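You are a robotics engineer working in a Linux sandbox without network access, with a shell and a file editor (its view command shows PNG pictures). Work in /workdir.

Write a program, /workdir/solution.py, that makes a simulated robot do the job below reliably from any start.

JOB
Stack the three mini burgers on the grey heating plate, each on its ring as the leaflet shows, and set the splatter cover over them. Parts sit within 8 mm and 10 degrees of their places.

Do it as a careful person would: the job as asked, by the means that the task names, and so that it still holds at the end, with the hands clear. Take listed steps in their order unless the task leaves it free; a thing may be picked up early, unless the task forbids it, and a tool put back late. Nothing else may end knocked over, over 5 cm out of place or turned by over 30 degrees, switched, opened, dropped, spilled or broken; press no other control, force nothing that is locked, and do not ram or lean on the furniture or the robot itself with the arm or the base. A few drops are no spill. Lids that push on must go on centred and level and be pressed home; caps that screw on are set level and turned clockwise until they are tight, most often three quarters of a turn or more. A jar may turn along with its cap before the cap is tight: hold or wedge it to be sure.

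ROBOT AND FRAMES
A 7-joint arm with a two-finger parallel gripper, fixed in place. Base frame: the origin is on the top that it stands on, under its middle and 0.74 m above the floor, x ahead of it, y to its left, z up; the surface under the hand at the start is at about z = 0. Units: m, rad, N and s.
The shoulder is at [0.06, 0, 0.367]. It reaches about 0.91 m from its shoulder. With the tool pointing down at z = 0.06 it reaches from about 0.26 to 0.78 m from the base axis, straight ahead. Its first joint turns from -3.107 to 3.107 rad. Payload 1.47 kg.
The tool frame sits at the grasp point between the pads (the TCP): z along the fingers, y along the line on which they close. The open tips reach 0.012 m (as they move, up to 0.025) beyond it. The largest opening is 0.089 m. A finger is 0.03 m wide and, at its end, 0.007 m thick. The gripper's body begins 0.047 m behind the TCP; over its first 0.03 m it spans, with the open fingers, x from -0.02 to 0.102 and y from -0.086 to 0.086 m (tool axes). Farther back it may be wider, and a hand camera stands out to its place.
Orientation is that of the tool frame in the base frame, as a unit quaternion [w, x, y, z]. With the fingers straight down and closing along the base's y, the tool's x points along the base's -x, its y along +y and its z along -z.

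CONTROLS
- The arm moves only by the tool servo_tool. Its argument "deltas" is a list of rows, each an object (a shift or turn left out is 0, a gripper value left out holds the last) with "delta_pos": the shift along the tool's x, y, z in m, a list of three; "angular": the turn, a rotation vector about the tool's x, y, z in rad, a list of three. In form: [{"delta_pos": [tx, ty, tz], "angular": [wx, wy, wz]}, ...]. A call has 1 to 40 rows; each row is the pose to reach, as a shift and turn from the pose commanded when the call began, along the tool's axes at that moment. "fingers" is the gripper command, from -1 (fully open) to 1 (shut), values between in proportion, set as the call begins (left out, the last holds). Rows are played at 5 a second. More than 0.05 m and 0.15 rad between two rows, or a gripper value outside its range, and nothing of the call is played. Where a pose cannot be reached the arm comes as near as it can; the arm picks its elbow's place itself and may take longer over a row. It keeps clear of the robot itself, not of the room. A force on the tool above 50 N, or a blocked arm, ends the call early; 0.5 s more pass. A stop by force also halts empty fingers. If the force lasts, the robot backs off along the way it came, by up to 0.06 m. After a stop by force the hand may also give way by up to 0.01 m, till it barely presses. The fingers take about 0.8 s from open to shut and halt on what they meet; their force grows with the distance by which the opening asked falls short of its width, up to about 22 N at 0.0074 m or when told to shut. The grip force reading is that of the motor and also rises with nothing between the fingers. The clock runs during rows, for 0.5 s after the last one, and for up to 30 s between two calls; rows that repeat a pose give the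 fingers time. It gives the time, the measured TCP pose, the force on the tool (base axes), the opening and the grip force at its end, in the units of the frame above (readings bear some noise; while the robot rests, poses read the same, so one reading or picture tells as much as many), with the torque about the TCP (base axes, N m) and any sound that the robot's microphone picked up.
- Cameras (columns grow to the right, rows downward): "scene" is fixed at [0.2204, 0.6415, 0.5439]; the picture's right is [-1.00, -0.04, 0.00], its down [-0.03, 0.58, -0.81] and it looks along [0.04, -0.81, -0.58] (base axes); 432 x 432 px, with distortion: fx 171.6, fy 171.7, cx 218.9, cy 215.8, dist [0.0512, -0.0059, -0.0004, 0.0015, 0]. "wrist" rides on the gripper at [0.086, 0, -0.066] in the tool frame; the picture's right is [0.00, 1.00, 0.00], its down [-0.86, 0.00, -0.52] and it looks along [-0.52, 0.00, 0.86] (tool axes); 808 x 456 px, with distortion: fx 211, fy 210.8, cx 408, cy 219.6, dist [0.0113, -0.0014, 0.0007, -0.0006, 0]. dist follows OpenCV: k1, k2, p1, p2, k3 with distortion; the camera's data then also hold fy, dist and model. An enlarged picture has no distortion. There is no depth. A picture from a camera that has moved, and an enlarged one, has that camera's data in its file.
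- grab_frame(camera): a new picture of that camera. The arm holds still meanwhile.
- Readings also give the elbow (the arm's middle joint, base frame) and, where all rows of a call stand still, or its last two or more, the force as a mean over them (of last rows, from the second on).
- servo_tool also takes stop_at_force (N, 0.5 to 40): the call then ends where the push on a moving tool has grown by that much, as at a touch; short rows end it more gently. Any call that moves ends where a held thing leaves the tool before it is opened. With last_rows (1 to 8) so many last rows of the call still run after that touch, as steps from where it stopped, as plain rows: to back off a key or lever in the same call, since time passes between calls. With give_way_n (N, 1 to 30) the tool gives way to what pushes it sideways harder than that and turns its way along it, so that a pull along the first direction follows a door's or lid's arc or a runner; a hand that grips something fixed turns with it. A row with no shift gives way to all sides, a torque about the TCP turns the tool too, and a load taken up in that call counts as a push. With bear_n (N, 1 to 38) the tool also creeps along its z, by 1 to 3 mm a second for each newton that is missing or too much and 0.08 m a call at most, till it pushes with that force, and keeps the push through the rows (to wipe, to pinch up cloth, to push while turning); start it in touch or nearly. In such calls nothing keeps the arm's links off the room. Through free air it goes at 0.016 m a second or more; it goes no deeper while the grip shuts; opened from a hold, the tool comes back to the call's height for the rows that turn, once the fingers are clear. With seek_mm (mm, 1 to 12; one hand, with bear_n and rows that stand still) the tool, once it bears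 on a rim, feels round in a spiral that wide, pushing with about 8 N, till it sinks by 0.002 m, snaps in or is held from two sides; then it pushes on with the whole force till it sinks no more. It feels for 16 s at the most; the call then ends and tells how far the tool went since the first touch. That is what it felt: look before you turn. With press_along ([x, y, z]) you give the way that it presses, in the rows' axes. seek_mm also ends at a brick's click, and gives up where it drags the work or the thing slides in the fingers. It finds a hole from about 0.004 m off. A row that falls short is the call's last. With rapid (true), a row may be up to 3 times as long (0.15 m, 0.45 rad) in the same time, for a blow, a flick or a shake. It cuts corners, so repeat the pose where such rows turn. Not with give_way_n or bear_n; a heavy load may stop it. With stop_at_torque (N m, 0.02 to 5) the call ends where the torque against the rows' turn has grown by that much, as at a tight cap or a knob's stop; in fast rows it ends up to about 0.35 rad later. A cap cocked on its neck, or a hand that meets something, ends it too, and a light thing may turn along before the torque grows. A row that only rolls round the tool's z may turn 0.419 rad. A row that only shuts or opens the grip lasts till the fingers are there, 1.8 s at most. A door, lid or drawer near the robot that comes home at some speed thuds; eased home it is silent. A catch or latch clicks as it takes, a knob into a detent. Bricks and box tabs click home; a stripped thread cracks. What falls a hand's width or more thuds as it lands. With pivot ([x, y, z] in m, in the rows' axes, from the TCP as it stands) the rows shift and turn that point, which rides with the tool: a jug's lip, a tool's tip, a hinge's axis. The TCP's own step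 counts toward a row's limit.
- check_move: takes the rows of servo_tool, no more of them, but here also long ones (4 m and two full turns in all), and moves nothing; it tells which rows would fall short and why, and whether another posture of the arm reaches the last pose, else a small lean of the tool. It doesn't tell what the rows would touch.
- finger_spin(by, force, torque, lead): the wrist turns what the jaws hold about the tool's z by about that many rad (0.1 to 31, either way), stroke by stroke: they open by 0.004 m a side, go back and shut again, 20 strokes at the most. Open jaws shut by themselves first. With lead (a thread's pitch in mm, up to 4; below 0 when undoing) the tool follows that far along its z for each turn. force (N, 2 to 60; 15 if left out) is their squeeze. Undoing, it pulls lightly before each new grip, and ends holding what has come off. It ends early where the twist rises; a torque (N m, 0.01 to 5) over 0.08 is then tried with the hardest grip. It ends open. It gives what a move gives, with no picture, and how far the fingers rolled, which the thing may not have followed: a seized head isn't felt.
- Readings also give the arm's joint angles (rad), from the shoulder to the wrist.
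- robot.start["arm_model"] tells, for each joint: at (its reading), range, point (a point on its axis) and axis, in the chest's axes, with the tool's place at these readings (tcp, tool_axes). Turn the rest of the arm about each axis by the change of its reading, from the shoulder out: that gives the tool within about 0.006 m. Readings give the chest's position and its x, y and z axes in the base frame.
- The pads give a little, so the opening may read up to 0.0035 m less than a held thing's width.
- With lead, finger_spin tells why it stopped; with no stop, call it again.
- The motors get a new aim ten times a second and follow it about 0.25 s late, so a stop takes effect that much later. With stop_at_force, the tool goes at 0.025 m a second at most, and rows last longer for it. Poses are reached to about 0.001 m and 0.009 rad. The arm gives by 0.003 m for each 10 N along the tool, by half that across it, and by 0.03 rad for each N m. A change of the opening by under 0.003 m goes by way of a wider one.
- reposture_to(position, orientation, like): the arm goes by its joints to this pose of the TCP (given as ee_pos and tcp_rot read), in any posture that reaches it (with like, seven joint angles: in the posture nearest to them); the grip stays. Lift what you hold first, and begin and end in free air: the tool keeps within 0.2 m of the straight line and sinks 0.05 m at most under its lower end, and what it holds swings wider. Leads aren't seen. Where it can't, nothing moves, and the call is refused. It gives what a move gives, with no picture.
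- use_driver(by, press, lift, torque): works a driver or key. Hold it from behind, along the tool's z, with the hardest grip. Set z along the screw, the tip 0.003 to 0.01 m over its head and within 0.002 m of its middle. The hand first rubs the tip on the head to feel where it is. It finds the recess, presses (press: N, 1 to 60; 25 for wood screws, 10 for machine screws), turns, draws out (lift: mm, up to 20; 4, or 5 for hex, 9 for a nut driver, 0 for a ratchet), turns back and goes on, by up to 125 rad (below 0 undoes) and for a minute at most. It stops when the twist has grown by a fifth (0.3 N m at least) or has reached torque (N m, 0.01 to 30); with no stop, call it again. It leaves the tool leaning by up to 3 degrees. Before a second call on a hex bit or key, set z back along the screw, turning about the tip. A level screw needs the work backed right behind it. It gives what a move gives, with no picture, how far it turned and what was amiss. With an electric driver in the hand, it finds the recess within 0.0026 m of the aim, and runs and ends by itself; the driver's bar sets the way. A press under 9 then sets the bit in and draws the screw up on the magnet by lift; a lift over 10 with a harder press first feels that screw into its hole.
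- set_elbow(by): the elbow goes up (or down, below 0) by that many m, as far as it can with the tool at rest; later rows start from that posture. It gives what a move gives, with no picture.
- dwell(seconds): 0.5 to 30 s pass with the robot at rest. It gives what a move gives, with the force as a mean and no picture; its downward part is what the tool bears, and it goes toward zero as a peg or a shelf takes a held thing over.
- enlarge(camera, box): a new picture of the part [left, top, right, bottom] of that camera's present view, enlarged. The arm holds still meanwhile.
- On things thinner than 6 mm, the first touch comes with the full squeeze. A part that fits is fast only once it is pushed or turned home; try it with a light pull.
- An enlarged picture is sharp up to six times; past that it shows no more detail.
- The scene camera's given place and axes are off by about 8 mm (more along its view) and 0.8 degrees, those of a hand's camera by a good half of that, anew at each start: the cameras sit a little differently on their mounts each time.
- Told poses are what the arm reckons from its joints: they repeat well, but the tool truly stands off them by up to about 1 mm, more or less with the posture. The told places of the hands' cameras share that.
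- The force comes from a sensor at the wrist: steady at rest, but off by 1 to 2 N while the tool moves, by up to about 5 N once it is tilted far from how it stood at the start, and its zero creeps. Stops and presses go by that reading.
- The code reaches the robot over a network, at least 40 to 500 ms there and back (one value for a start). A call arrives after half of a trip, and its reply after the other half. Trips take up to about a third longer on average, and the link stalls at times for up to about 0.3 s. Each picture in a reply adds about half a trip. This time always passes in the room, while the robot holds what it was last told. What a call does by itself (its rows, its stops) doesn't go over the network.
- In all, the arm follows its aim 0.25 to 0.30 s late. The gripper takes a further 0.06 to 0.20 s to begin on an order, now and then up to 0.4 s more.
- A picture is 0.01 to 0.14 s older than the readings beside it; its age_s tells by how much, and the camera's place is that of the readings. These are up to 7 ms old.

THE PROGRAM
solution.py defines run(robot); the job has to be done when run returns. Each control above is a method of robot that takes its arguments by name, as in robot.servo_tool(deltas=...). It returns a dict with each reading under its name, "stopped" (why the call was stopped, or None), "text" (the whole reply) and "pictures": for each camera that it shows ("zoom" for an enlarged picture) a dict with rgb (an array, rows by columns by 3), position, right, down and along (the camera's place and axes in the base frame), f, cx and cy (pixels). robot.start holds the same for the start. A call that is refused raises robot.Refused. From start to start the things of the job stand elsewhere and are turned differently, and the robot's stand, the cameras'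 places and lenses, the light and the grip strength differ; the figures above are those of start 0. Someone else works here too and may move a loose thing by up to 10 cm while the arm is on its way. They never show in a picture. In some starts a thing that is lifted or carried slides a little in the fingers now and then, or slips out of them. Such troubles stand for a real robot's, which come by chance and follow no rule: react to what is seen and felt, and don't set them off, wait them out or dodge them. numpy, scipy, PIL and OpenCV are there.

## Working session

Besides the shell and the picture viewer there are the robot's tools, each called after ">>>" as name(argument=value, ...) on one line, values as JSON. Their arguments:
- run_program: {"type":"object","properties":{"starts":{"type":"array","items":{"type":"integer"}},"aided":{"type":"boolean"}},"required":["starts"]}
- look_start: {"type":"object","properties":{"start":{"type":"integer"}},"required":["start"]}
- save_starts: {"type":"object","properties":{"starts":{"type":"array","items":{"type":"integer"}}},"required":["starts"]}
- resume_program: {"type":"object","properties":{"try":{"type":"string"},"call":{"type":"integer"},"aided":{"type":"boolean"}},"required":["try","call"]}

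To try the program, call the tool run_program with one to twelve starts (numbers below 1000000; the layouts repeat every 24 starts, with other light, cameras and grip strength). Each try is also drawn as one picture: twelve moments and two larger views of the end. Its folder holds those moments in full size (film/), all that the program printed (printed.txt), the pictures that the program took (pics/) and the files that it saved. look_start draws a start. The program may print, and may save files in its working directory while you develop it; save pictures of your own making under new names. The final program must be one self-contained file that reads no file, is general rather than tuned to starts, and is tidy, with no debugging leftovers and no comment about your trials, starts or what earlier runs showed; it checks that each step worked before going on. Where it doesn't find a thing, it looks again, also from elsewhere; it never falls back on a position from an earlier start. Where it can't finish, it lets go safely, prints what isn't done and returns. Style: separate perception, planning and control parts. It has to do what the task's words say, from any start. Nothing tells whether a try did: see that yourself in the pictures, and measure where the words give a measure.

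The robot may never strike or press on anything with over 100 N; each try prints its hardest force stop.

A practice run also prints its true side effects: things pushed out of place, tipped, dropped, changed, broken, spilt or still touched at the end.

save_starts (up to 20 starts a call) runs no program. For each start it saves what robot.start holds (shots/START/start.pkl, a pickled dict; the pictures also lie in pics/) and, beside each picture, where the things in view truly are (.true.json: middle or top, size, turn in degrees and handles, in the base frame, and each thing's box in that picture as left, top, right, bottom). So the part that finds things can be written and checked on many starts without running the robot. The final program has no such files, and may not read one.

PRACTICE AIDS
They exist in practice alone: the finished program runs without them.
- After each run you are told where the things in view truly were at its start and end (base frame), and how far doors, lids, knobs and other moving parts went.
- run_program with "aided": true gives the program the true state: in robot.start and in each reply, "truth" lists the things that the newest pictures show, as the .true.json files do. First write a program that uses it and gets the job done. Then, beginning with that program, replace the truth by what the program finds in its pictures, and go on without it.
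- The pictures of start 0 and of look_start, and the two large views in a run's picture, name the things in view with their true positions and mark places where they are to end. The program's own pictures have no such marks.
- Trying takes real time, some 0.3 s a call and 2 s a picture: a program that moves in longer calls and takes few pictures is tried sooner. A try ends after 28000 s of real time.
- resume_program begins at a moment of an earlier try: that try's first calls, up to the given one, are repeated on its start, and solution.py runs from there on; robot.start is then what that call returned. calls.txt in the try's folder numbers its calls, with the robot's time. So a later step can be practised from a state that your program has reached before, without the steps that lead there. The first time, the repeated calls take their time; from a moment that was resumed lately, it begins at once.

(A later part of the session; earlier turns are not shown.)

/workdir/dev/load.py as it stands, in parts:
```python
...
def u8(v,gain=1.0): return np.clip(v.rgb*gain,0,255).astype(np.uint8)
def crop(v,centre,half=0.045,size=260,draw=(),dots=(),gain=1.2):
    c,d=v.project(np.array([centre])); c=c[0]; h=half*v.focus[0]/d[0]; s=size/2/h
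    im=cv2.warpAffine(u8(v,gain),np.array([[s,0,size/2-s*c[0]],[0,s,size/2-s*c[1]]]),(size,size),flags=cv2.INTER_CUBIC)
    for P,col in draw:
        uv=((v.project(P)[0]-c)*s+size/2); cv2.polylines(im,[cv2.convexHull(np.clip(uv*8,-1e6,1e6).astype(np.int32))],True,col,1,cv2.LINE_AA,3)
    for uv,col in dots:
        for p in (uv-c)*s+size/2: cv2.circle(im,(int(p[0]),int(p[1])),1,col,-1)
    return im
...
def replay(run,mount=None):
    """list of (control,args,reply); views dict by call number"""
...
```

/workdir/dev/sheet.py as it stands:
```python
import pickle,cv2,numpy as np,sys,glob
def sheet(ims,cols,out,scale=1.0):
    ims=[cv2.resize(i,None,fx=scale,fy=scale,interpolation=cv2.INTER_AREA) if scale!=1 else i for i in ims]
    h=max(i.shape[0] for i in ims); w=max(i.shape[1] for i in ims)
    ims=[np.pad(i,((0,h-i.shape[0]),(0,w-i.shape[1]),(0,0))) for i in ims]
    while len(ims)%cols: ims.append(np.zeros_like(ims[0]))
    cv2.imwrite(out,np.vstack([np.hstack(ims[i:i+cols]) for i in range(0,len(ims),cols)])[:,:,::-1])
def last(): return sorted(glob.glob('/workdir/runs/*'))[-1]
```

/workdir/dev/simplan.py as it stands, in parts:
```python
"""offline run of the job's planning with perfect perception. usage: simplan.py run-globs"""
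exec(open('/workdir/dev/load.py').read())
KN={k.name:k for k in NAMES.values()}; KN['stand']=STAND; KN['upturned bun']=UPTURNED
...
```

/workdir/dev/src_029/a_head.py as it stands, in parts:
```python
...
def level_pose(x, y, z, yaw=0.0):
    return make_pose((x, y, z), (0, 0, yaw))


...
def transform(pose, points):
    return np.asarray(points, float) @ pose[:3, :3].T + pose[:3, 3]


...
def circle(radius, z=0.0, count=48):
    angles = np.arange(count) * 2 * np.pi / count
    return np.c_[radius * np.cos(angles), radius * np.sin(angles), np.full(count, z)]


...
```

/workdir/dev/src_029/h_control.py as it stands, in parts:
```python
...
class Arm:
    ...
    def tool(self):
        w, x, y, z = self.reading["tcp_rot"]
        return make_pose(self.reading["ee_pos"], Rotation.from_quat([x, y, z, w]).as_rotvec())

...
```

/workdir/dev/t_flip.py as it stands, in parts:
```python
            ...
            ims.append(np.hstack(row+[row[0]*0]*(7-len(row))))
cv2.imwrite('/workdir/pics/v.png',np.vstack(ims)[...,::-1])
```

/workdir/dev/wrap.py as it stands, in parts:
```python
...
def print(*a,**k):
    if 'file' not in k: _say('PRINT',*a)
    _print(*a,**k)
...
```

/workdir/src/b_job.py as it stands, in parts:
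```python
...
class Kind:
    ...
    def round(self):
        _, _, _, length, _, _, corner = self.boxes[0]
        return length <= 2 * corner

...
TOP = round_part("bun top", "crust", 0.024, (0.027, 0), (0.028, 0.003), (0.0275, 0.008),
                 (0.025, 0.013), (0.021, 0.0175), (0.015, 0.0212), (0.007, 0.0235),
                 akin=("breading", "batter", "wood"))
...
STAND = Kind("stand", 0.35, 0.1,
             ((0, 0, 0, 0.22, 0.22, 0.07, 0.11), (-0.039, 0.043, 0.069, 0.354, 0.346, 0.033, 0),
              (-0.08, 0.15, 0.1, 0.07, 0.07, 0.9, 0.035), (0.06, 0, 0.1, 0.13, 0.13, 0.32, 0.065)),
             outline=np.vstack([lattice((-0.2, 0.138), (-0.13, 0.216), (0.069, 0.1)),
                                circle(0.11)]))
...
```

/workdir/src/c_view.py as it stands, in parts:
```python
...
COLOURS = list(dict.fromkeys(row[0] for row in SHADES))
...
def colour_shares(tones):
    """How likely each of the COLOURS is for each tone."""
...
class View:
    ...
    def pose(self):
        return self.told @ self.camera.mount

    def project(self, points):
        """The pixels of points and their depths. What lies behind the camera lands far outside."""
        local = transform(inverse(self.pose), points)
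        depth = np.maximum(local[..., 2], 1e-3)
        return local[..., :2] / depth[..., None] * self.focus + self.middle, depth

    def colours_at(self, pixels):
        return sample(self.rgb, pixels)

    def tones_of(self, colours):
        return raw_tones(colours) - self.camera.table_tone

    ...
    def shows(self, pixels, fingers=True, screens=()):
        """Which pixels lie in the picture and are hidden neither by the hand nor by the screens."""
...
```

>>> run_program(starts=[312,313,314,315,316,317,318,319], aided=true)

```text
start 312: the program ran to its end; ended at 802 s after 424 calls; force stops 0; side effects: none; picture: runs/033_start312/film.png
truly, at the start (base frame, m): heating plate middle [0.273, -0.2, 0.007], turned -90.0 degrees; mini bun base middle [0.201, 0.058, 0.018], turned -53.0 degrees; mini patty middle [0.234, -0.513, 0.016], turned -97.0 degrees; cheddar square middle [0.414, -0.608, 0.02], turned -90.0 degrees; tomato slice middle [0.435, -0.699, 0.005], turned -73.0 degrees; mini bun top middle [0.406, 0.161, 0.017], turned 80.0 degrees; mini bun base middle [0.524, 0.268, 0.008], turned 62.0 degrees; mini patty middle [0.558, -0.449, 0.006], turned 68.0 degrees; cheddar square middle [0.414, -0.52, 0.02], turned -90.0 degrees; mini patty middle [0.276, -0.401, 0.016], turned -161.0 degrees; mini bun top middle [0.433, 0.026, 0.012], turned 93.0 degrees; mini bun base middle [0.185, 0.306, 0.015], turned 153.0 degrees; chicken fillet middle [0.178, -0.3, 0.008], turned -145.0 degrees; onion ring middle [0.32, -0.683, 0.006], turned -179.0 degrees; cheddar square middle [0.414, -0.432, 0.02], turned -90.0 degrees; mini bun top middle [0.292, 0.02, 0.02], turned 167.0 degrees
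truly, at the end (base frame, m): 
Trouble: no part for the next step can be found or gripped.
Trouble: no part for the next step can be found or gripped.
Trouble: no part for the next step can be found or gripped.
Trouble: no part for the next step can be found or gripped.
Trouble: no part for the next step can be found or gripped.
Trouble: no part for the next step can be found or gripped.
Trouble: no part for the next step can be found or gripped.
Not done: burger 1 lacks patty, cheddar square, tomato slice, bun top.
Not done: burger 2 lacks patty, cheddar square, patty, bun top.
Not done: burger 3 lacks bun base, chicken fillet, onion ring, cheddar square, bun top.
Not done: the cover is not in its place.

start 313: the program ran to its end; ended at 885 s after 516 calls; force stops 0; side effects: none; picture: runs/033_start313/film.png
truly, at the start (base frame, m): heating plate middle [0.273, -0.2, 0.007], turned -90.0 degrees; mini bun base middle [0.311, 0.203, 0.018], turned 98.0 degrees; mini patty middle [0.591, -0.572, 0.006], turned -68.0 degrees; cheddar square middle [0.414, -0.608, 0.02], turned -90.0 degrees; tomato slice middle [0.301, -0.557, 0.015], turned -101.0 degrees; mini bun top middle [0.344, -0.001, 0.022], turned 135.0 degrees; mini bun base middle [0.475, 0.008, 0.008], turned -3.0 degrees; mini patty middle [0.245, -0.474, 0.016], turned -170.0 degrees; cheddar square middle [0.414, -0.52, 0.02], turned -90.0 degrees; mini patty middle [0.345, -0.737, 0.006], turned -101.0 degrees; mini bun top middle [0.44, 0.097, 0.012], turned -157.0 degrees; mini bun base middle [0.327, 0.336, 0.008], turned 24.0 degrees; chicken fillet middle [0.282, -0.197, 0.014], turned 6.0 degrees; onion ring middle [0.217, -0.391, 0.016], turned 173.0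 degrees; cheddar square middle [0.414, -0.432, 0.02], turned -90.0 degrees; mini bun top middle [0.417, 0.197, 0.019], turned 22.0 degrees
truly, at the end (base frame, m): heating plate middle [0.273, -0.2, 0.007], turned -90.0 degrees; mini bun base middle [0.273, -0.2, 0.014], turned 24.0 degrees; mini patty middle [0.272, -0.115, 0.028], turned 4.0 degrees; cheddar square middle [0.273, -0.285, 0.051], turned -93.0 degrees; tomato slice middle [0.273, -0.114, 0.042], turned -86.0 degrees; mini bun top middle [0.273, -0.2, 0.062], turned 60.0 degrees; mini bun base middle [0.274, -0.115, 0.014], turned -4.0 degrees; mini patty middle [0.272, -0.2, 0.028], turned -125.0 degrees; cheddar square middle [0.273, -0.114, 0.036], turned 0.0 degrees; mini patty middle [0.272, -0.198, 0.044], turned -42.0 degrees; mini bun top middle [0.272, -0.286, 0.065], turned 106.0 degrees; mini bun base middle [0.273, -0.287, 0.014], turned -81.0 degrees; chicken fillet middle [0.273, -0.286, 0.029], turned -11.0 degrees; cheddar square middle [0.273, -0.2, 0.036], turned -87.0 degrees; mini bun top middle [0.273, -0.114, 0.059], turned -9.0 degrees; splatter cover middle [0.274, -0.2, 0.057], turned -90.0 degrees
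Trouble: the splatter cover is not in the hand.
Done: the three burgers are stacked and covered.

start 314: the program ran to its end; ended at 937 s after 542 calls; force stops 0; side effects: none; picture: runs/033_start314/film.png
truly, at the start (base frame, m): heating plate middle [0.236, -0.125, 0.007], turned -90.0 degrees; mini bun base middle [0.295, 0.051, 0.018], turned 162.0 degrees; mini patty middle [0.29, -0.584, 0.016], turned 87.0 degrees; cheddar square middle [0.452, -0.551, 0.02], turned -86.0 degrees; tomato slice middle [0.088, -0.269, 0.005], turned -18.0 degrees; mini bun top middle [0.22, 0.216, 0.022], turned 162.0 degrees; mini bun base middle [0.425, 0.056, 0.008], turned 67.0 degrees; mini patty middle [0.302, -0.418, 0.016], turned -79.0 degrees; cheddar square middle [0.445, -0.463, 0.02], turned -86.0 degrees; mini patty middle [0.235, -0.131, 0.012], turned 122.0 degrees; mini bun top middle [0.434, 0.155, 0.012], turned -151.0 degrees; mini bun base middle [0.49, 0.308, 0.008], turned -157.0 degrees; chicken fillet middle [0.258, -0.235, 0.014], turned 90.0 degrees; onion ring middle [0.064, -0.483, 0.006], turned -86.0 degrees; cheddar square middle [0.439, -0.375, 0.02], turned -86.0 degrees; mini bun top middle [0.213, 0.348, 0.018], turned 76.0 degrees
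truly, at the end (base frame, m): heating plate middle [0.236, -0.125, 0.007], turned -90.0 degrees; mini bun base middle [0.235, -0.039, 0.014], turned 147.0 degrees; mini patty middle [0.29, -0.584, 0.016], turned 87.0 degrees; cheddar square middle [0.452, -0.551, 0.02], turned -86.0 degrees; tomato slice middle [0.088, -0.269, 0.005], turned -18.0 degrees; mini bun base middle [0.236, -0.124, 0.014], turned -19.0 degrees; mini patty middle [0.302, -0.418, 0.016], turned -79.0 degrees; cheddar square middle [0.445, -0.463, 0.02], turned -86.0 degrees; mini patty middle [0.148, -0.337, 0.006], turned 77.0 degrees; mini bun top middle [0.434, 0.155, 0.012], turned -151.0 degrees; mini bun base middle [0.467, 0.324, 0.008], turned 11.0 degrees; chicken fillet middle [0.174, -0.431, 0.008], turned 72.0 degrees; onion ring middle [0.064, -0.483, 0.006], turned -86.0 degrees; cheddar square middle [0.439, -0.375, 0.02], turned -86.0 degrees; mini bun top middle [0.213, 0.348, 0.018], turned 76.0 degrees; splatter cover middle [0.466, -0.144, 0.051], turned -86.0 degrees
Trouble: the upturned bun is not in the hand.
Trouble: the chicken fillet is not in the hand.
Trouble: no part for the next step can be found or gripped.
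Trouble: no part for the next step can be found or gripped.
Trouble: no part for the next step can be found or gripped.
Trouble: no part for the next step can be found or gripped.
Trouble: no part for the next step can be found or gripped.
Trouble: no part for the next step can be found or gripped.
Trouble: no part for the next step can be found or gripped.
Trouble: no part for the next step can be found or gripped.
Not done: burger 1 lacks patty, cheddar square, tomato slice, bun top.
Not done: burger 2 lacks patty, cheddar square, patty, bun top.
Not done: burger 3 lacks bun base, chicken fillet, onion ring, cheddar square, bun top.
Not done: the cover is not in its place.

start 315: the program ran to its end; ended at 876 s after 438 calls; force stops 0; side effects: none; picture: runs/033_start315/film.png
truly, at the start (base frame, m): heating plate middle [0.275, 0.061, 0.007], turned -94.0 degrees; mini bun base middle [0.234, 0.286, 0.018], turned -90.0 degrees; mini patty middle [0.442, -0.446, 0.006], turned 70.0 degrees; cheddar square middle [0.414, -0.358, 0.02], turned -90.0 degrees; tomato slice middle [0.531, -0.373, 0.005], turned 64.0 degrees; mini bun top middle [0.467, 0.299, 0.012], turned -132.0 degrees; mini bun base middle [0.557, 0.425, 0.008], turned -82.0 degrees; mini patty middle [0.061, -0.27, 0.006], turned -156.0 degrees; cheddar square middle [0.414, -0.27, 0.02], turned -90.0 degrees; mini patty middle [0.191, -0.182, 0.014], turned 128.0 degrees; mini bun top middle [0.266, 0.061, 0.018], turned -79.0 degrees; mini bun base middle [0.241, 0.572, 0.008], turned 127.0 degrees; chicken fillet middle [0.55, -0.166, 0.008], turned -124.0 degrees; onion ring middle [0.316, -0.299, 0.016], turned 39.0 degrees; cheddar square middle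 [0.414, -0.182, 0.02], turned -90.0 degrees; mini bun top middle [0.362, 0.585, 0.012], turned 21.0 degrees
truly, at the end (base frame, m): heating plate middle [0.275, 0.061, 0.007], turned -94.0 degrees; mini bun base middle [0.281, 0.147, 0.014], turned -108.0 degrees; mini patty middle [0.442, -0.446, 0.006], turned 70.0 degrees; cheddar square middle [0.414, -0.358, 0.02], turned -90.0 degrees; tomato slice middle [0.531, -0.373, 0.005], turned 64.0 degrees; mini bun top middle [0.467, 0.299, 0.012], turned -132.0 degrees; mini bun base middle [0.276, 0.062, 0.014], turned -57.0 degrees; mini patty middle [0.061, -0.27, 0.006], turned -156.0 degrees; cheddar square middle [0.414, -0.27, 0.02], turned -90.0 degrees; mini patty middle [0.191, -0.182, 0.014], turned 128.0 degrees; mini bun top middle [0.147, 0.322, 0.012], turned -33.0 degrees; mini bun base middle [0.225, 0.58, 0.008], turned 46.0 degrees; chicken fillet middle [0.55, -0.166, 0.008], turned -124.0 degrees; onion ring middle [0.316, -0.299, 0.016], turned 39.0 degrees; cheddar square middle [0.414, -0.182, 0.02], turned -90.0 degrees; mini bun top middle [0.1, 0.529, 0.012], turned -153.0 degrees
Trouble: no part for the next step can be found or gripped.
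Trouble: no part for the next step can be found or gripped.
Trouble: no part for the next step can be found or gripped.
Trouble: no part for the next step can be found or gripped.
Trouble: no part for the next step can be found or gripped.
Trouble: no part for the next step can be found or gripped.
Trouble: no part for the next step can be found or gripped.
Not done: burger 1 lacks patty, cheddar square, tomato slice, bun top.
Not done: burger 2 lacks patty, cheddar square, patty, bun top.
Not done: burger 3 lacks bun base, chicken fillet, onion ring, cheddar square, bun top.
Not done: the cover is not in its place.

start 316: the program ran to its end; ended at 790 s after 529 calls; force stops 0; side effects: none; picture: runs/033_start316/film.png
truly, at the start (base frame, m): heating plate middle [0.289, -0.061, 0.007], turned -89.0 degrees; mini bun base middle [0.52, 0.214, 0.008], turned 59.0 degrees; mini patty middle [0.127, -0.238, 0.006], turned -171.0 degrees; cheddar square middle [0.414, -0.458, 0.02], turned -90.0 degrees; tomato slice middle [0.247, -0.501, 0.015], turned -96.0 degrees; mini bun top middle [0.428, 0.128, 0.012], turned -1.0 degrees; mini bun base middle [0.211, 0.452, 0.008], turned 77.0 degrees; mini patty middle [0.268, -0.042, 0.012], turned -62.0 degrees; cheddar square middle [0.414, -0.37, 0.02], turned -90.0 degrees; mini patty middle [0.353, -0.575, 0.006], turned 116.0 degrees; mini bun top middle [0.137, 0.298, 0.022], turned 133.0 degrees; mini bun base middle [0.351, 0.141, 0.008], turned -176.0 degrees; chicken fillet middle [0.491, -0.341, 0.008], turned -25.0 degrees; onion ring middle [0.208, -0.418, 0.016], turned -38.0 degrees; cheddar square middle [0.414, -0.282, 0.02], turned -90.0 degrees; mini bun top middle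 [0.295, 0.41, 0.02], turned 121.0 degrees
truly, at the end (base frame, m): heating plate middle [0.289, -0.061, 0.007], turned -89.0 degrees; mini bun base middle [0.29, -0.062, 0.014], turned 16.0 degrees; mini patty middle [0.289, -0.061, 0.028], turned -110.0 degrees; cheddar square middle [0.292, -0.148, 0.051], turned 2.0 degrees; mini bun top middle [0.287, 0.024, 0.059], turned 133.0 degrees; mini bun base middle [0.291, -0.147, 0.014], turned -32.0 degrees; mini patty middle [0.287, 0.024, 0.028], turned -32.0 degrees; cheddar square middle [0.289, 0.025, 0.036], turned 2.0 degrees; mini patty middle [0.289, -0.062, 0.044], turned 162.0 degrees; mini bun top middle [0.289, -0.061, 0.062], turned 22.0 degrees; mini bun base middle [0.286, 0.024, 0.014], turned -114.0 degrees; chicken fillet middle [0.291, -0.148, 0.029], turned -54.0 degrees; onion ring middle [0.291, -0.146, 0.043], turned 9.0 degrees; cheddar square middle [0.289, -0.061, 0.036], turned -2.0 degrees; mini bun top middle [0.291, -0.147, 0.065], turned 17.0 degrees; splatter cover middle [0.291, -0.064, 0.057], turned 91.0 degrees
Done: the three burgers are stacked and covered.

start 317: the program ran to its end; ended at 1227 s after 612 calls; force stops 0; side effects: none; picture: runs/033_start317/film.png
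truly, at the start (base frame, m): heating plate middle [0.276, -0.246, 0.007], turned -95.0 degrees; mini bun base middle [0.234, 0.028, 0.018], turned -13.0 degrees; mini patty middle [0.125, -0.608, 0.006], turned -173.0 degrees; cheddar square middle [0.414, -0.658, 0.02], turned -90.0 degrees; tomato slice middle [0.089, -0.514, 0.005], turned -165.0 degrees; mini bun top middle [0.3, -0.186, 0.018], turned 73.0 degrees; mini bun base middle [0.424, 0.219, 0.018], turned 163.0 degrees; mini patty middle [0.332, -0.572, 0.016], turned -123.0 degrees; cheddar square middle [0.414, -0.57, 0.02], turned -90.0 degrees; mini patty middle [0.318, -0.677, 0.016], turned -167.0 degrees; mini bun top middle [0.401, 0.076, 0.022], turned -99.0 degrees; mini bun base middle [0.473, -0.014, 0.008], turned 38.0 degrees; chicken fillet middle [0.244, -0.332, 0.016], turned -5.0 degrees; onion ring middle [0.519, -0.532, 0.006], turned -139.0 degrees; cheddar square middle [0.414, -0.482, 0.02], turned -90.0 degrees; mini bun top middle [0.346, 0.254, 0.018], turned 23.0 degrees
truly, at the end (base frame, m): heating plate middle [0.276, -0.246, 0.007], turned -95.0 degrees; mini bun base middle [0.284, -0.161, 0.014], turned -78.0 degrees; mini patty middle [0.282, -0.16, 0.028], turned -132.0 degrees; cheddar square middle [0.268, -0.332, 0.051], turned -95.0 degrees; tomato slice middle [0.284, -0.161, 0.042], turned -95.0 degrees; mini bun top middle [0.274, -0.246, 0.062], turned 40.0 degrees; mini bun base middle [0.269, -0.332, 0.014], turned 83.0 degrees; mini patty middle [0.275, -0.246, 0.028], turned -112.0 degrees; cheddar square middle [0.28, -0.16, 0.036], turned -2.0 degrees; mini patty middle [0.276, -0.246, 0.044], turned 139.0 degrees; mini bun top middle [0.136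, -0.026, 0.012], turned 61.0 degrees; mini bun base middle [0.276, -0.246, 0.014], turned -72.0 degrees; chicken fillet middle [0.271, -0.333, 0.029], turned -56.0 degrees; onion ring middle [0.269, -0.331, 0.043], turned 175.0 degrees; cheddar square middle [0.276, -0.247, 0.036], turned -95.0 degrees; mini bun top middle [0.346, 0.254, 0.018], turned 23.0 degrees
Trouble: the onion ring is not in the hand.
Trouble: the bun top is not in the hand.
Trouble: the bun top is not where it was.
Trouble: the bun top is not where it was.
Trouble: the bun top is not where it was.
Trouble: the bun top is not where it was.
Trouble: the bun top is not where it was.
Trouble: the bun top is not where it was.
Not done: burger 1 lacks bun top.
Not done: burger 3 lacks bun top.
Not done: the cover is not in its place.

start 318: the program ran to its end; ended at 850 s after 443 calls; force stops 0; side effects: none; picture: runs/033_start318/film.png
truly, at the start (base frame, m): heating plate middle [0.254, -0.143, 0.007], turned -93.0 degrees; mini bun base middle [0.276, -0.228, 0.016], turned 15.0 degrees; mini patty middle [0.32, -0.693, 0.006], turned 75.0 degrees; cheddar square middle [0.414, -0.558, 0.02], turned -90.0 degrees; tomato slice middle [0.231, -0.586, 0.015], turned 87.0 degrees; mini bun top middle [0.222, 0.078, 0.021], turned 25.0 degrees; mini bun base middle [0.421, 0.128, 0.008], turned 138.0 degrees; mini patty middle [0.501, -0.441, 0.006], turned 166.0 degrees; cheddar square middle [0.414, -0.47, 0.02], turned -90.0 degrees; mini patty middle [0.199, -0.344, 0.016], turned 65.0 degrees; mini bun top middle [0.271, -0.049, 0.018], turned -93.0 degrees; mini bun base middle [0.236, 0.232, 0.018], turned 150.0 degrees; chicken fillet middle [0.563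, -0.347, 0.008], turned -168.0 degrees; onion ring middle [0.193, -0.461, 0.015], turned 31.0 degrees; cheddar square middle [0.414, -0.382, 0.02], turned -90.0 degrees; mini bun top middle [0.327, 0.282, 0.022], turned 170.0 degrees
truly, at the end (base frame, m): heating plate middle [0.254, -0.143, 0.007], turned -93.0 degrees; mini bun base middle [0.25, -0.229, 0.014], turned -35.0 degrees; mini patty middle [0.32, -0.693, 0.006], turned 75.0 degrees; cheddar square middle [0.414, -0.558, 0.02], turned -90.0 degrees; tomato slice middle [0.231, -0.586, 0.015], turned 87.0 degrees; mini bun top middle [0.222, 0.078, 0.021], turned 25.0 degrees; mini patty middle [0.501, -0.441, 0.006], turned 166.0 degrees; cheddar square middle [0.414, -0.47, 0.02], turned -90.0 degrees; mini patty middle [0.199, -0.344, 0.016], turned 65.0 degrees; mini bun top middle [0.101, -0.261, 0.012], turned 160.0 degrees; mini bun base middle [0.257, -0.057, 0.014], turned 72.0 degrees; chicken fillet middle [0.563, -0.347, 0.008], turned -168.0 degrees; onion ring middle [0.193, -0.461, 0.015], turned 31.0 degrees; cheddar square middle [0.414, -0.382, 0.02], turned -90.0 degrees; mini bun top middle [0.394, 0.307, 0.012], turned -180.0 degrees; splatter cover middle [0.419, -0.157, 0.051], turned -90.0 degrees
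Trouble: the bun top is not in the hand.
Trouble: no part for the next step can be found or gripped.
Trouble: no part for the next step can be found or gripped.
Trouble: no part for the next step can be found or gripped.
Trouble: no part for the next step can be found or gripped.
Trouble: no part for the next step can be found or gripped.
Trouble: no part for the next step can be found or gripped.
Trouble: no part for the next step can be found or gripped.
Not done: burger 1 lacks patty, cheddar square, tomato slice, bun top.
Not done: burger 2 lacks bun base, patty, cheddar square, patty, bun top.
Not done: burger 3 lacks chicken fillet, onion ring, cheddar square, bun top.
Not done: the cover is not in its place.

start 319: the program ran to its end; ended at 767 s after 461 calls; force stops 0; side effects: none; picture: runs/033_start319/film.png
truly, at the start (base frame, m): heating plate middle [0.328, 0.113, 0.007], turned 146.0 degrees; mini bun base middle [0.306, 0.254, 0.008], turned 30.0 degrees; mini patty middle [0.681, -0.298, 0.006], turned -67.0 degrees; cheddar square middle [0.687, -0.102, 0.02], turned -45.0 degrees; tomato slice middle [0.752, 0.017, 0.005], turned -56.0 degrees; mini bun top middle [0.297, 0.417, 0.012], turned 134.0 degrees; mini bun base middle [0.028, 0.313, 0.018], turned -44.0 degrees; mini patty middle [0.569, -0.276, 0.016], turned -48.0 degrees; cheddar square middle [0.625, -0.039, 0.02], turned -45.0 degrees; mini patty middle [0.276, -0.009, 0.006], turned 8.0 degrees; mini bun top middle [0.29, 0.151, 0.018], turned 135.0 degrees; mini bun base middle [-0.042, 0.465, 0.008], turned 36.0 degrees; chicken fillet middle [0.391, -0.07, 0.015], turned 148.0 degrees; onion ring middle [0.601, -0.191, 0.016], turned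 38.0 degrees; cheddar square middle [0.563, 0.023, 0.02], turned -45.0 degrees; mini bun top middle [0.19, 0.464, 0.012], turned -139.0 degrees
truly, at the end (base frame, m): heating plate middle [0.328, 0.113, 0.007], turned 146.0 degrees; mini bun base middle [0.357, 0.511, 0.008], turned 132.0 degrees; mini patty middle [0.681, -0.298, 0.006], turned -67.0 degrees; cheddar square middle [0.687, -0.102, 0.02], turned -45.0 degrees; tomato slice middle [0.752, 0.017, 0.005], turned -56.0 degrees; mini bun top middle [0.297, 0.417, 0.012], turned 134.0 degrees; mini bun base middle [0.257, 0.162, 0.014], turned -94.0 degrees; mini patty middle [0.569, -0.276, 0.016], turned -48.0 degrees; cheddar square middle [0.625, -0.039, 0.02], turned -45.0 degrees; mini patty middle [0.276, -0.009, 0.006], turned 8.0 degrees; mini bun top middle [0.291, -0.111, 0.012], turned 75.0 degrees; mini bun base middle [0.329, 0.113, 0.014], turned -43.0 degrees; chicken fillet middle [0.391, -0.07, 0.015], turned 148.0 degrees; onion ring middle [0.601, -0.191, 0.016], turned 38.0 degrees; cheddar square middle [0.563, 0.023, 0.02], turned -45.0 degrees; mini bun top middle [0.158, 0.502, 0.012], turned -148.0 degrees
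Trouble: no part for the next step can be found or gripped.
Trouble: no part for the next step can be found or gripped.
Trouble: no part for the next step can be found or gripped.
Trouble: no part for the next step can be found or gripped.
Trouble: no part for the next step can be found or gripped.
Trouble: no part for the next step can be found or gripped.
Trouble: no part for the next step can be found or gripped.
Not done: burger 1 lacks bun base, patty, cheddar square, tomato slice, bun top.
Not done: burger 2 lacks patty, cheddar square, patty, bun top.
Not done: burger 3 lacks chicken fillet, onion ring, cheddar square, bun top.
Not done: the cover is not in its place.
```

```bash
cd /workdir; for s in 312 313 314 315 316 317 318 319; do echo == $s; grep -E "UPTURN|TILTS|TURNED|TROUBLE|upturned|REFUSED|not in the hand" runs/033_start$s/dev.txt | uniq -f1 | cut -c1-150 | head -16; done
```

```text
== 312
  35.1 TILTS []
  49.3 UPTURN bun top lean -0.68
 109.0 TILTS [(' top', 169, [0.457, 0.073, 0.011])]
 123.3 UPTURN bun base lean -0.67
 218.9 TILTS [('base', 124, [0.531, 0.258, 0.064]), (' top', 169, [0.457, 0.073, 0.011])]
 230.5 #123 find upturned bun 1 True at [0.4576 0.0726 0.011 ] tilt 9 ERR [ 0.6 -0.4  0. ] true tilt 169 sup 1.00 sight 1.00
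 234.8 #126 find upturned bun 1 True at [0.4586 0.0731 0.0109] tilt 9 ERR [ 1.6  0.1 -0.1] true tilt 169 sup 0.95 sight 1.00
 234.8 #126 find upturned bun 2 True at [0.4571 0.073  0.0093] tilt 9 ERR [ 0.1  0.  -1.7] true tilt 169 sup 0.98 sight 1.00
 248.7 REFUSED reposture_to it found no way there; nothing moved
 275.2 #152 TURNED [0.422 0.039 0.   ]
 275.2 TILTS [('base', 124, [0.531, 0.258, 0.064]), (' top', 169, [0.457, 0.073, 0.011])]
== 313
  38.2 TILTS []
  52.6 UPTURN bun top lean -0.68
 112.2 TILTS [(' top', 169, [0.547, 0.104, 0.011])]
 125.6 UPTURN bun top lean -0.68
 183.3 TILTS [(' top', 169, [0.547, 0.104, 0.011]), (' top', 169, [0.493, 0.217, 0.011])]
 200.5 #104 find upturned bun 1 True at [0.5475 0.1039 0.0117] tilt 10 ERR [ 0.5 -0.1  0.7] true tilt 169 sup 1.00 sight 1.00
 204.2 #107 find upturned bun 1 True at [0.547  0.1046 0.0111] tilt 9 ERR [-0.   0.6  0.1] true tilt 169 sup 1.00 sight 1.00
 204.2 #107 find upturned bun 2 True at [0.5466 0.1037 0.0097] tilt 8 ERR [-0.4 -0.3 -1.3] true tilt 169 sup 1.00 sight 1.00
 217.1 REFUSED reposture_to it found no way there; nothing moved
 242.7 #130 TURNED [0.548 0.082 0.   ]
 242.7 TILTS [(' top', 169, [0.493, 0.217, 0.011])]
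 249.5 #134 find upturned bun 1 True at [0.493  0.2173 0.0102] tilt 7 ERR [-0.   0.3 -0.8] true tilt 169 sup 0.98 sight 1.00
 253.4 #137 find upturned bun 1 True at [0.4933 0.2179 0.0107] tilt 9 ERR [ 0.3  0.9 -0.3] true tilt 169 sup 0.97 sight 1.00
 253.4 #137 find upturned bun 2 True at [0.493  0.2174 0.0101] tilt 8 ERR [ 0.   0.4 -0.9] true tilt 169 sup 0.96 sight 1.00
 286.3 #156 TURNED [0.539 0.21  0.   ]
 286.3 TILTS []
== 314
  32.3 TILTS []
  46.4 UPTURN bun top lean -0.68
 101.9 TILTS [(' top', 169, [0.078, 0.322, 0.011])]
 113.9 UPTURN bun base lean -0.67
 205.4 TILTS [(' top', 169, [0.078, 0.322, 0.011]), ('base', 180, [0.467, 0.324, 0.008])]
 220.1 #122 find upturned bun 1 True at [0.0783 0.322  0.0108] tilt 11 ERR [ 0.3 -0.  -0.2] true tilt 169 sup 1.00 sight 1.00
 223.4 #125 find upturned bun 1 True at [0.0779 0.3219 0.01  ] tilt 10 ERR [-0.1 -0.1 -1. ] true tilt 169 sup 1.00 sight 1.00
 223.4 #125 find upturned bun 2 True at [0.0778 0.3218 0.0099] tilt 10 ERR [-0.2 -0.2 -1.1] true tilt 169 sup 1.00 sight 1.00
 236.5 REFUSED reposture_to it found no way there; nothing moved
 256.0 PRINT Trouble: the upturned bun is not in the hand.
 260.9 #153 find upturned bun 1 True at [0.1201 0.2635 0.0117] tilt 8 ERR [1.1 1.5 0.7] true tilt 169 sup 1.00 sight 0.98
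 264.1 #156 find upturned bun 1 True at [0.1194 0.2624 0.0105] tilt 9 ERR [ 0.4  0.4 -0.5] true tilt 169 sup 1.00 sight 1.00
 264.1 #156 find upturned bun 2 True at [0.1195 0.2622 0.01  ] tilt 8 ERR [ 0.5  0.2 -1. ] true tilt 169 sup 1.00 sight 1.00
 291.3 #169 TURNED [0.126 0.306 0.   ]
 291.3 TILTS [(' top', 169, [0.017, 0.303, 0.011]), ('base', 180, [0.467, 0.324, 0.008])]
 372.2 PRINT Trouble: the chicken fillet is not in the hand.
== 315
  37.2 TILTS []
  53.8 UPTURN bun top lean -0.68
 117.2 TILTS [(' top', 169, [0.124, 0.521, 0.011])]
 130.6 UPTURN bun base lean -0.67
 241.9 TILTS [('base', 180, [0.225, 0.58, 0.008]), (' top', 169, [0.124, 0.521, 0.011])]
 251.7 #123 find upturned bun 1 True at [0.1247 0.5198 0.0113] tilt 11 ERR [ 0.7 -1.2  0.3] true tilt 169 sup 0.70 sight 1.00
 255.5 #126 find upturned bun 1 True at [0.125  0.5201 0.0107] tilt 8 ERR [ 1.  -0.9 -0.3] true tilt 169 sup 0.97 sight 1.00
 255.5 #126 find upturned bun 2 True at [0.1246 0.5198 0.0101] tilt 7 ERR [ 0.6 -1.2 -0.9] true tilt 169 sup 0.82 sight 1.00
 290.3 #144 TURNED [0.159 0.52  0.   ]
 290.3 TILTS [('base', 180, [0.225, 0.58, 0.008])]
== 316
  32.4 TILTS []
  47.0 UPTURN bun top lean -0.75
  60.6 REFUSED reposture_to it found no way there; nothing moved
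 137.1 TILTS [(' top', 169, [0.041, 0.31, 0.011])]
 146.7 UPTURN bun top lean -0.67
 159.2 REFUSED reposture_to it found no way there; nothing moved
 208.2 TILTS [(' top', 169, [0.424, 0.221, 0.011]), (' top', 169, [0.041, 0.31, 0.011])]
 218.2 #139 find upturned bun 1 True at [0.423  0.221  0.0095] tilt 13 ERR [-1.  -0.  -1.5] true tilt 169 sup 0.91 sight 1.00
 221.4 #142 find upturned bun 1 True at [0.4227 0.2195 0.0083] tilt 18 ERR [-1.3 -1.5 -2.7] true tilt 169 sup 0.73 sight 1.00
 221.4 #142 find upturned bun 2 True at [0.4231 0.2207 0.0094] tilt 15 ERR [-0.9 -0.3 -1.6] true tilt 169 sup 0.83 sight 1.00
 254.7 #160 TURNED [0.439 0.204 0.   ]
 254.7 TILTS [(' top', 169, [0.041, 0.31, 0.011])]
 260.6 #163 find upturned bun 1 True at [0.041  0.3106 0.0111] tilt 10 ERR [-0.   0.6  0.1] true tilt 169 sup 1.00 sight 1.00
 264.3 #166 find upturned bun 1 True at [0.0406 0.3108 0.0109] tilt 9 ERR [-0.4  0.8 -0.1] true tilt 169 sup 1.00 sight 1.00
 264.3 #166 find upturned bun 2 True at [0.0409 0.3104 0.0103] tilt 9 ERR [-0.1  0.4 -0.7] true tilt 169 sup 1.00 sight 1.00
 280.9 REFUSED reposture_to it found no way there; nothing moved
== 317
  42.1 TILTS []
  56.8 UPTURN bun top lean -0.75
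 117.0 TILTS [(' top', 169, [0.481, 0.09, 0.011])]
 172.0 #82 find upturned bun 1 True at [0.4798 0.0899 0.0093] tilt 14 ERR [-1.2 -0.1 -1.7] true tilt 169 sup 0.91 sight 1.00
 176.2 #85 find upturned bun 1 True at [0.4807 0.0897 0.01  ] tilt 15 ERR [-0.3 -0.3 -1. ] true tilt 169 sup 0.95 sight 1.00
 176.2 #85 find upturned bun 2 True at [0.4804 0.0897 0.0098] tilt 15 ERR [-0.6 -0.3 -1.2] true tilt 169 sup 0.94 sight 1.00
 213.1 #101 TURNED [0.476 0.053 0.   ]
 213.1 TILTS []
 547.6 PRINT Trouble: the onion ring is not in the hand.
 780.0 PRINT Trouble: the bun top is not in the hand.
 855.1 TILTS []
== 318
  35.8 TILTS [(' top', 22, [0.222, 0.078, 0.021])]
  51.1 UPTURN bun top lean -0.75
 106.5 TILTS [(' top', 22, [0.222, 0.078, 0.021]), (' top', 169, [0.408, 0.288, 0.011])]
 119.4 UPTURN bun base lean -0.67
 221.3 TILTS [(' top', 22, [0.222, 0.078, 0.021]), ('base', 180, [0.424, 0.149, 0.008]), (' top', 169, [0.408, 0.288, 0.011])]
 233.6 #119 find upturned bun 1 True at [0.4081 0.288  0.0106] tilt 10 ERR [ 0.1  0.  -0.4] true tilt 169 sup 0.94 sight 1.00
 237.5 #122 find upturned bun 1 True at [0.4088 0.2881 0.0102] tilt 8 ERR [ 0.8  0.1 -0.8] true tilt 169 sup 0.97 sight 1.00
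 237.5 #122 find upturned bun 2 True at [0.4083 0.2878 0.0098] tilt 7 ERR [ 0.3 -0.2 -1.2] true tilt 169 sup 0.96 sight 1.00
 250.2 REFUSED reposture_to it found no way there; nothing moved
 274.3 #145 TURNED [0.418 0.264 0.   ]
 274.3 TILTS [(' top', 22, [0.222, 0.078, 0.021]), ('base', 180, [0.424, 0.149, 0.008])]
 335.8 PRINT Trouble: the bun top is not in the hand.
 458.6 TILTS [(' top', 22, [0.222, 0.078, 0.021]), ('base', 180, [0.424, 0.149, 0.008])]
== 319
  34.5 TILTS []
  47.1 UPTURN bun top lean -0.68
 100.4 TILTS [(' top', 169, [0.175, 0.489, 0.011])]
 112.6 UPTURN bun base lean -0.50
 117.1 REFUSED reposture_to it found no way there; nothing moved
 222.1 TILTS [(' top', 169, [0.175, 0.489, 0.011])]
 230.7 #142 find upturned bun 1 True at [0.1751 0.4894 0.0081] tilt 4 ERR [ 0.1  0.4 -2.9] true tilt 169 sup 0.92 sight 1.00
 234.5 #145 find upturned bun 1 True at [0.176  0.4897 0.0091] tilt 6 ERR [ 1.   0.7 -1.9] true tilt 169 sup 0.94 sight 1.00
 234.5 #145 find upturned bun 2 True at [0.1758 0.4895 0.0089] tilt 5 ERR [ 0.8  0.5 -2.1] true tilt 169 sup 0.95 sight 1.00
 264.1 #163 TURNED [0.208 0.488 0.   ]
 264.1 TILTS []
```

```bash
cd /workdir && grep -n -A14 "bun top is not in the hand" runs/033_start317/dev.txt | cut -c1-170; grep -n -B6 "bun top is not in the hand" runs/033_start317/dev.txt | cut -c1-170;  echo; tail -12 runs/033_start314/dev.txt | cut -c1-170
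cat > /tmp/t6.py <<'E'
exec(open('/workdir/dev/load.py').read())
rows=[]
for run,lo in (('033_start314',100),('033_start315',100),('033_start318',100),('033_start312',100),('033_start319',100)):
    L,V=replay(run); c=[]
    for i in V.ids:
        T=[t for t in L[i][2].get('truth') or [] if t['name']=='mini bun base' and t['tilt']>60]
        if T:
            v=V[i]; p=np.array(T[0]['centre']); px=v.project(p[None])[0]
            if v.shows(px[None])[0,0]: c.append((np.linalg.norm(v.pose[:3,3]-p),i,p))
    c.sort(key=lambda x:x[0]); c=c[::max(1,len(c)//12)][:6]
    if not c: print(run,'none'); continue
    for d,i,p in c:
        v=V[i]; pts=circle(0.01,0.008)+p; t=v.tones_of(v.colours_at(v.project(pts)[0][None]))[0]; s=colour_shares(t).mean(0)
        print(run,i,'%.2f'%d,np.median(t,0),COLOURS[s.argmax()],s.max().round(2))
    r=[crop(V[i],p,0.06,200) for d,i,p in c]; rows.append(np.hstack(r+[r[0]*0]*(6-len(r))))
cv2.imwrite('/workdir/pics/v.png',np.vstack(rows)[...,::-1])
E
python /tmp/t6.py
```

```text
215: 780.0 PRINT Trouble: the bun top is not in the hand.
216- 780.0 MOVE bun top [ 0.354 -0.126  0.   ] -> [ 0.2829 -0.1605  0.047 ]
217- 814.1 #430 find bun top 1 False at [ 0.3536 -0.1256  0.012 ] tilt 0 ERR [ 79.6 120.4 -50. ] true tilt 0 sups [0.0, 0.0, 0.0]
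218- 814.1 #430 approach raised sups []
219- 814.1 PRINT Trouble: the bun top is not where it was.
220- 855.1 SURVEY 2 plate at [ 0.2758 -0.2459  0.0065] tilt 0 ERR [-0.2  0.1 -0.5] true tilt 0 yawerr 0.3 mount [-0.0004 -0.007   0.0033] [-0.0025 -0.0051 -0.0017]
221- 855.1 TILTS []
222- 855.1 MOVE bun top [ 0.136 -0.025  0.   ] -> [ 0.2829 -0.1602  0.047 ]
223- 870.3 #454 find bun top 1 True at [ 0.1367 -0.026   0.012 ] tilt 0 ERR [0.7 0.  0. ] true tilt 0 sup 0.94 sight 0.56
224- 876.0 #457 find bun top 1 False at [ 0.1367 -0.026   0.012 ] tilt 0 ERR [0.7 0.  0. ] true tilt 0 sups [0.0, 0.0]
225- 881.1 #459 find bun top 1 True at [ 0.1362 -0.0259  0.012 ] tilt 0 ERR [0.2 0.1 0. ] true tilt 0 sup 0.94 sight 0.56
226- 887.1 #462 find bun top 1 False at [ 0.1362 -0.0259  0.012 ] tilt 0 ERR [0.2 0.1 0. ] true tilt 0 sups [0.0, 0.0]
227- 891.9 #464 find bun top 1 True at [ 0.1364 -0.0258  0.012 ] tilt 0 ERR [0.4 0.2 0. ] true tilt 0 sup 0.94 sight 0.56
228- 898.1 #467 find bun top 1 False at [ 0.1364 -0.0258  0.012 ] tilt 0 ERR [0.4 0.2 0. ] true tilt 0 sups [0.0, 0.0]
229- 898.1 #467 approach raised sups []
209- 757.4 #415 find bun top 1 True at [0.4838 0.0975 0.0122] tilt 0 ERR [-0.2  0.5  0.2] true tilt 0 sup 1.00 sight 1.00
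210- 757.4 #415 find bun top 2 True at [0.4841 0.0975 0.0122] tilt 0 ERR [0.1 0.5 0.2] true tilt 0 sup 1.00 sight 1.00
211- 757.4 grip twist 0.04 lean 0.00 in hand [-0.   0.  24.1]
212- 766.2 squeeze 0.0520 0.0525 1.2
213- 771.5 #422 STOP reposture_to the held thing left the tool; the commanded pose is now the measured one None [-2.0, 0.2, -1.4]
214- 780.0 let go twist -0.16 [-0.27 -0.04 -0.14  2.79  0.01  0.39  0.15] [0.1, 0.8, 0.0]
215: 780.0 PRINT Trouble: the bun top is not in the hand.

 860.5 TILTS [('base', 180, [0.467, 0.324, 0.008])]
 860.5 #503 next_move raised sups []
 860.5 PRINT Trouble: no part for the next step can be found or gripped.
 929.2 SURVEY 13 plate at [ 0.2364 -0.125   0.0065] tilt 0 ERR [ 0.4 -0.  -0.5] true tilt 0 yawerr -0.0 mount [-0.0009  0.     -0.0047] [-0.0071 -0.0081  0.0033]
 929.2 TILTS [('base', 180, [0.467, 0.324, 0.008])]
 929.2 #541 next_move raised sups []
 929.2 PRINT Trouble: no part for the next step can be found or gripped.
 937.1 PRINT Not done: burger 1 lacks patty, cheddar square, tomato slice, bun top.
 937.1 PRINT Not done: burger 2 lacks patty, cheddar square, patty, bun top.
 937.1 PRINT Not done: burger 3 lacks bun base, chicken fillet, onion ring, cheddar square, bun top.
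 937.1 PRINT Not done: the cover is not in its place.
 937.1 cpu 222.849273359
033_start314 153 0.36 [0.3536 0.3569 0.057 ] crust 0.98
033_start314 107 0.39 [0.3487 0.3487 0.0882] crust 0.98
033_start314 111 0.47 [0.3418 0.343  0.0918] crust 0.95
033_start314 345 0.47 [0.3406 0.3323 0.1672] crust 0.95
033_start314 360 0.49 [0.3408 0.3408 0.0262] crust 0.98
033_start314 453 0.53 [0.3409 0.3438 0.0826] crust 0.97
033_start315 126 0.16 [ 0.3519  0.3605 -0.0531] crust 0.98
033_start315 381 0.43 [0.3189 0.3223 0.2464] crust 0.54
033_start315 359 0.46 [0.323  0.3235 0.1813] crust 0.71
033_start315 121 0.46 [0.3202 0.3145 0.2797] crust 0.59
033_start315 323 0.50 [0.3224 0.3248 0.1008] crust 0.78
033_start315 357 0.58 [0.321  0.3158 0.2293] crust 0.64
033_start318 188 0.24 [0.3507 0.343  0.0404] crust 0.98
033_start318 239 0.30 [0.3421 0.3373 0.0272] crust 0.98
033_start318 314 0.38 [ 0.3552  0.358  -0.0783] crust 0.99
033_start318 276 0.38 [ 0.354   0.3652 -0.1116] crust 0.98
033_start318 268 0.42 [ 0.3555  0.377  -0.1269] crust 0.98
033_start318 161 0.48 [ 0.1529 -0.0358 -0.1623] white 0.79
033_start312 none
033_start319 none
```

View /workdir/pics/v.png

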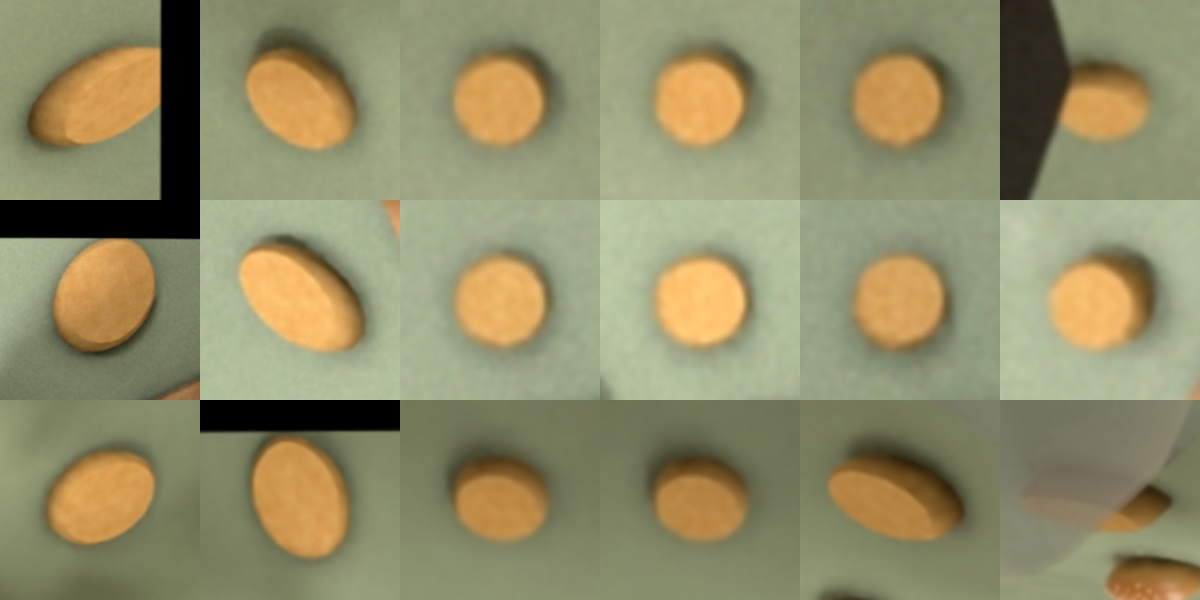

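```bash
cd /workdir && cat > /tmp/t7.py <<'E'
exec(open('/workdir/dev/load.py').read())
L,V=replay('033_start317')
ims=[]
for i in (454,457):
    v=V[i]; im=u8(v,1.3).copy(); print(v.tool[:3,3],v.pose[:3,3])
    for P,col in ((STAND.outline,(255,0,0)),(transform(level_pose(.136,-.026,0),TOP.outline),(0,255,255))):
        cv2.polylines(im,[cv2.convexHull(np.clip(v.project(P)[0],-1e4,1e4).astype(np.int32))],True,col,1)
    ims.append(im)
cv2.imwrite('/workdir/pics/v.png',np.vstack(ims)[...,::-1])
E
python /tmp/t7.py; grep -n -E "TILTS|UPTURN|TROUBLE|SURVEY" runs/033_start319/dev.txt | head -8 | cut -c1-150;  grep -n -A8 "TILTS.*0.017" runs/033_start314/dev.txt | cut -c1-170 | head -30
```

```text
[ 0.1967 -0.0852  0.1115] [ 0.3055 -0.0851  0.1101]
[ 0.1639 -0.0257  0.0616] [ 0.2727 -0.0255  0.0605]
1:  34.5 SURVEY 15 plate at [0.3289 0.1136 0.0065] tilt 0 ERR [ 0.9  0.6 -0.5] true tilt 0 yawerr -0.4 mount [ 0.     -0.003  -0.0005] [-0.0067  0.010
2:  34.5 TILTS []
7:  47.1 UPTURN bun top lean -0.68
10: 100.4 SURVEY 15 plate at [0.3288 0.1135 0.0065] tilt 0 ERR [ 0.8  0.5 -0.5] true tilt 0 yawerr -0.5 mount [ 0.     -0.003  -0.0005] [-0.0067  0.01
11: 100.4 TILTS [(' top', 169, [0.175, 0.489, 0.011])]
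16: 112.6 UPTURN bun base lean -0.50
24: 222.1 SURVEY 14 plate at [0.3289 0.1136 0.0065] tilt 0 ERR [ 0.9  0.6 -0.5] true tilt 0 yawerr -0.5 mount [ 0.     -0.003  -0.0005] [-0.0067  0.01
25: 222.1 TILTS [(' top', 169, [0.175, 0.489, 0.011])]
39: 291.3 TILTS [(' top', 169, [0.017, 0.303, 0.011]), ('base', 180, [0.467, 0.324, 0.008])]
40- 291.3 MOVE bun base [0.295 0.051 0.01 ] -> [ 0.2362 -0.039   0.006 ]
41- 300.8 #172 find bun base 1 True at [0.2954 0.0504 0.019 ] tilt 2 ERR [ 0.4 -0.6  1. ] true tilt 0 sup 1.00 sight 1.00
42- 305.2 #175 find bun base 1 True at [0.2958 0.0507 0.0185] tilt 2 ERR [ 0.8 -0.3  0.5] true tilt 0 sup 1.00 sight 1.00
43- 305.2 #175 find bun base 2 True at [0.2949 0.0508 0.0179] tilt 2 ERR [-0.1 -0.2 -0.1] true tilt 0 sup 1.00 sight 1.00
44- 305.2 grip twist -0.22 lean -0.30 in hand [ 6.5 -0.  26.9]
45- 313.4 squeeze 0.0514 0.0521 2.0
46- 316.5 #182 held [ 6.9 -0.  27.3] w 0.0517 g 1.5 at [ 0.2357 -0.0388  0.0634] tilt 1 ERR [-0.3  0.2 -0.6] true tilt 2 sup 0.97 sight 0.47
47- 316.5 place False heating plate [-5.7 -0.7] turn 0.002 sup 0.62 sight 0.64
--
83: 474.1 TILTS [(' top', 169, [0.017, 0.303, 0.011]), ('base', 180, [0.467, 0.324, 0.008])]
84- 487.9 #287 find upturned bun 1 True at [0.0174 0.3031 0.0095] tilt 10 ERR [ 0.4  0.1 -1.5] true tilt 169 sup 0.95 sight 1.00
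85- 490.9 #290 find upturned bun 1 True at [0.0179 0.3034 0.0105] tilt 8 ERR [ 0.9  0.4 -0.5] true tilt 169 sup 0.97 sight 1.00
86- 490.9 #290 find upturned bun 2 True at [0.0177 0.3032 0.01  ] tilt 9 ERR [ 0.7  0.2 -1. ] true tilt 169 sup 0.98 sight 1.00
87- 490.9 grip twist -0.66 lean 0.00 in hand [ 0.  -0.  30.3]
88- 502.4 squeeze 0.0520 0.0525 1.1
89- 503.6 REFUSED reposture_to it found no way there; nothing moved
90- 524.1 let go twist 1.98 [ 0.64  1.25  0.56  1.77  0.23  1.53 -2.59] [0.5, 0.2, -0.8]
91- 526.8 #314 TURNED [-0.005  0.306  0.   ]
```

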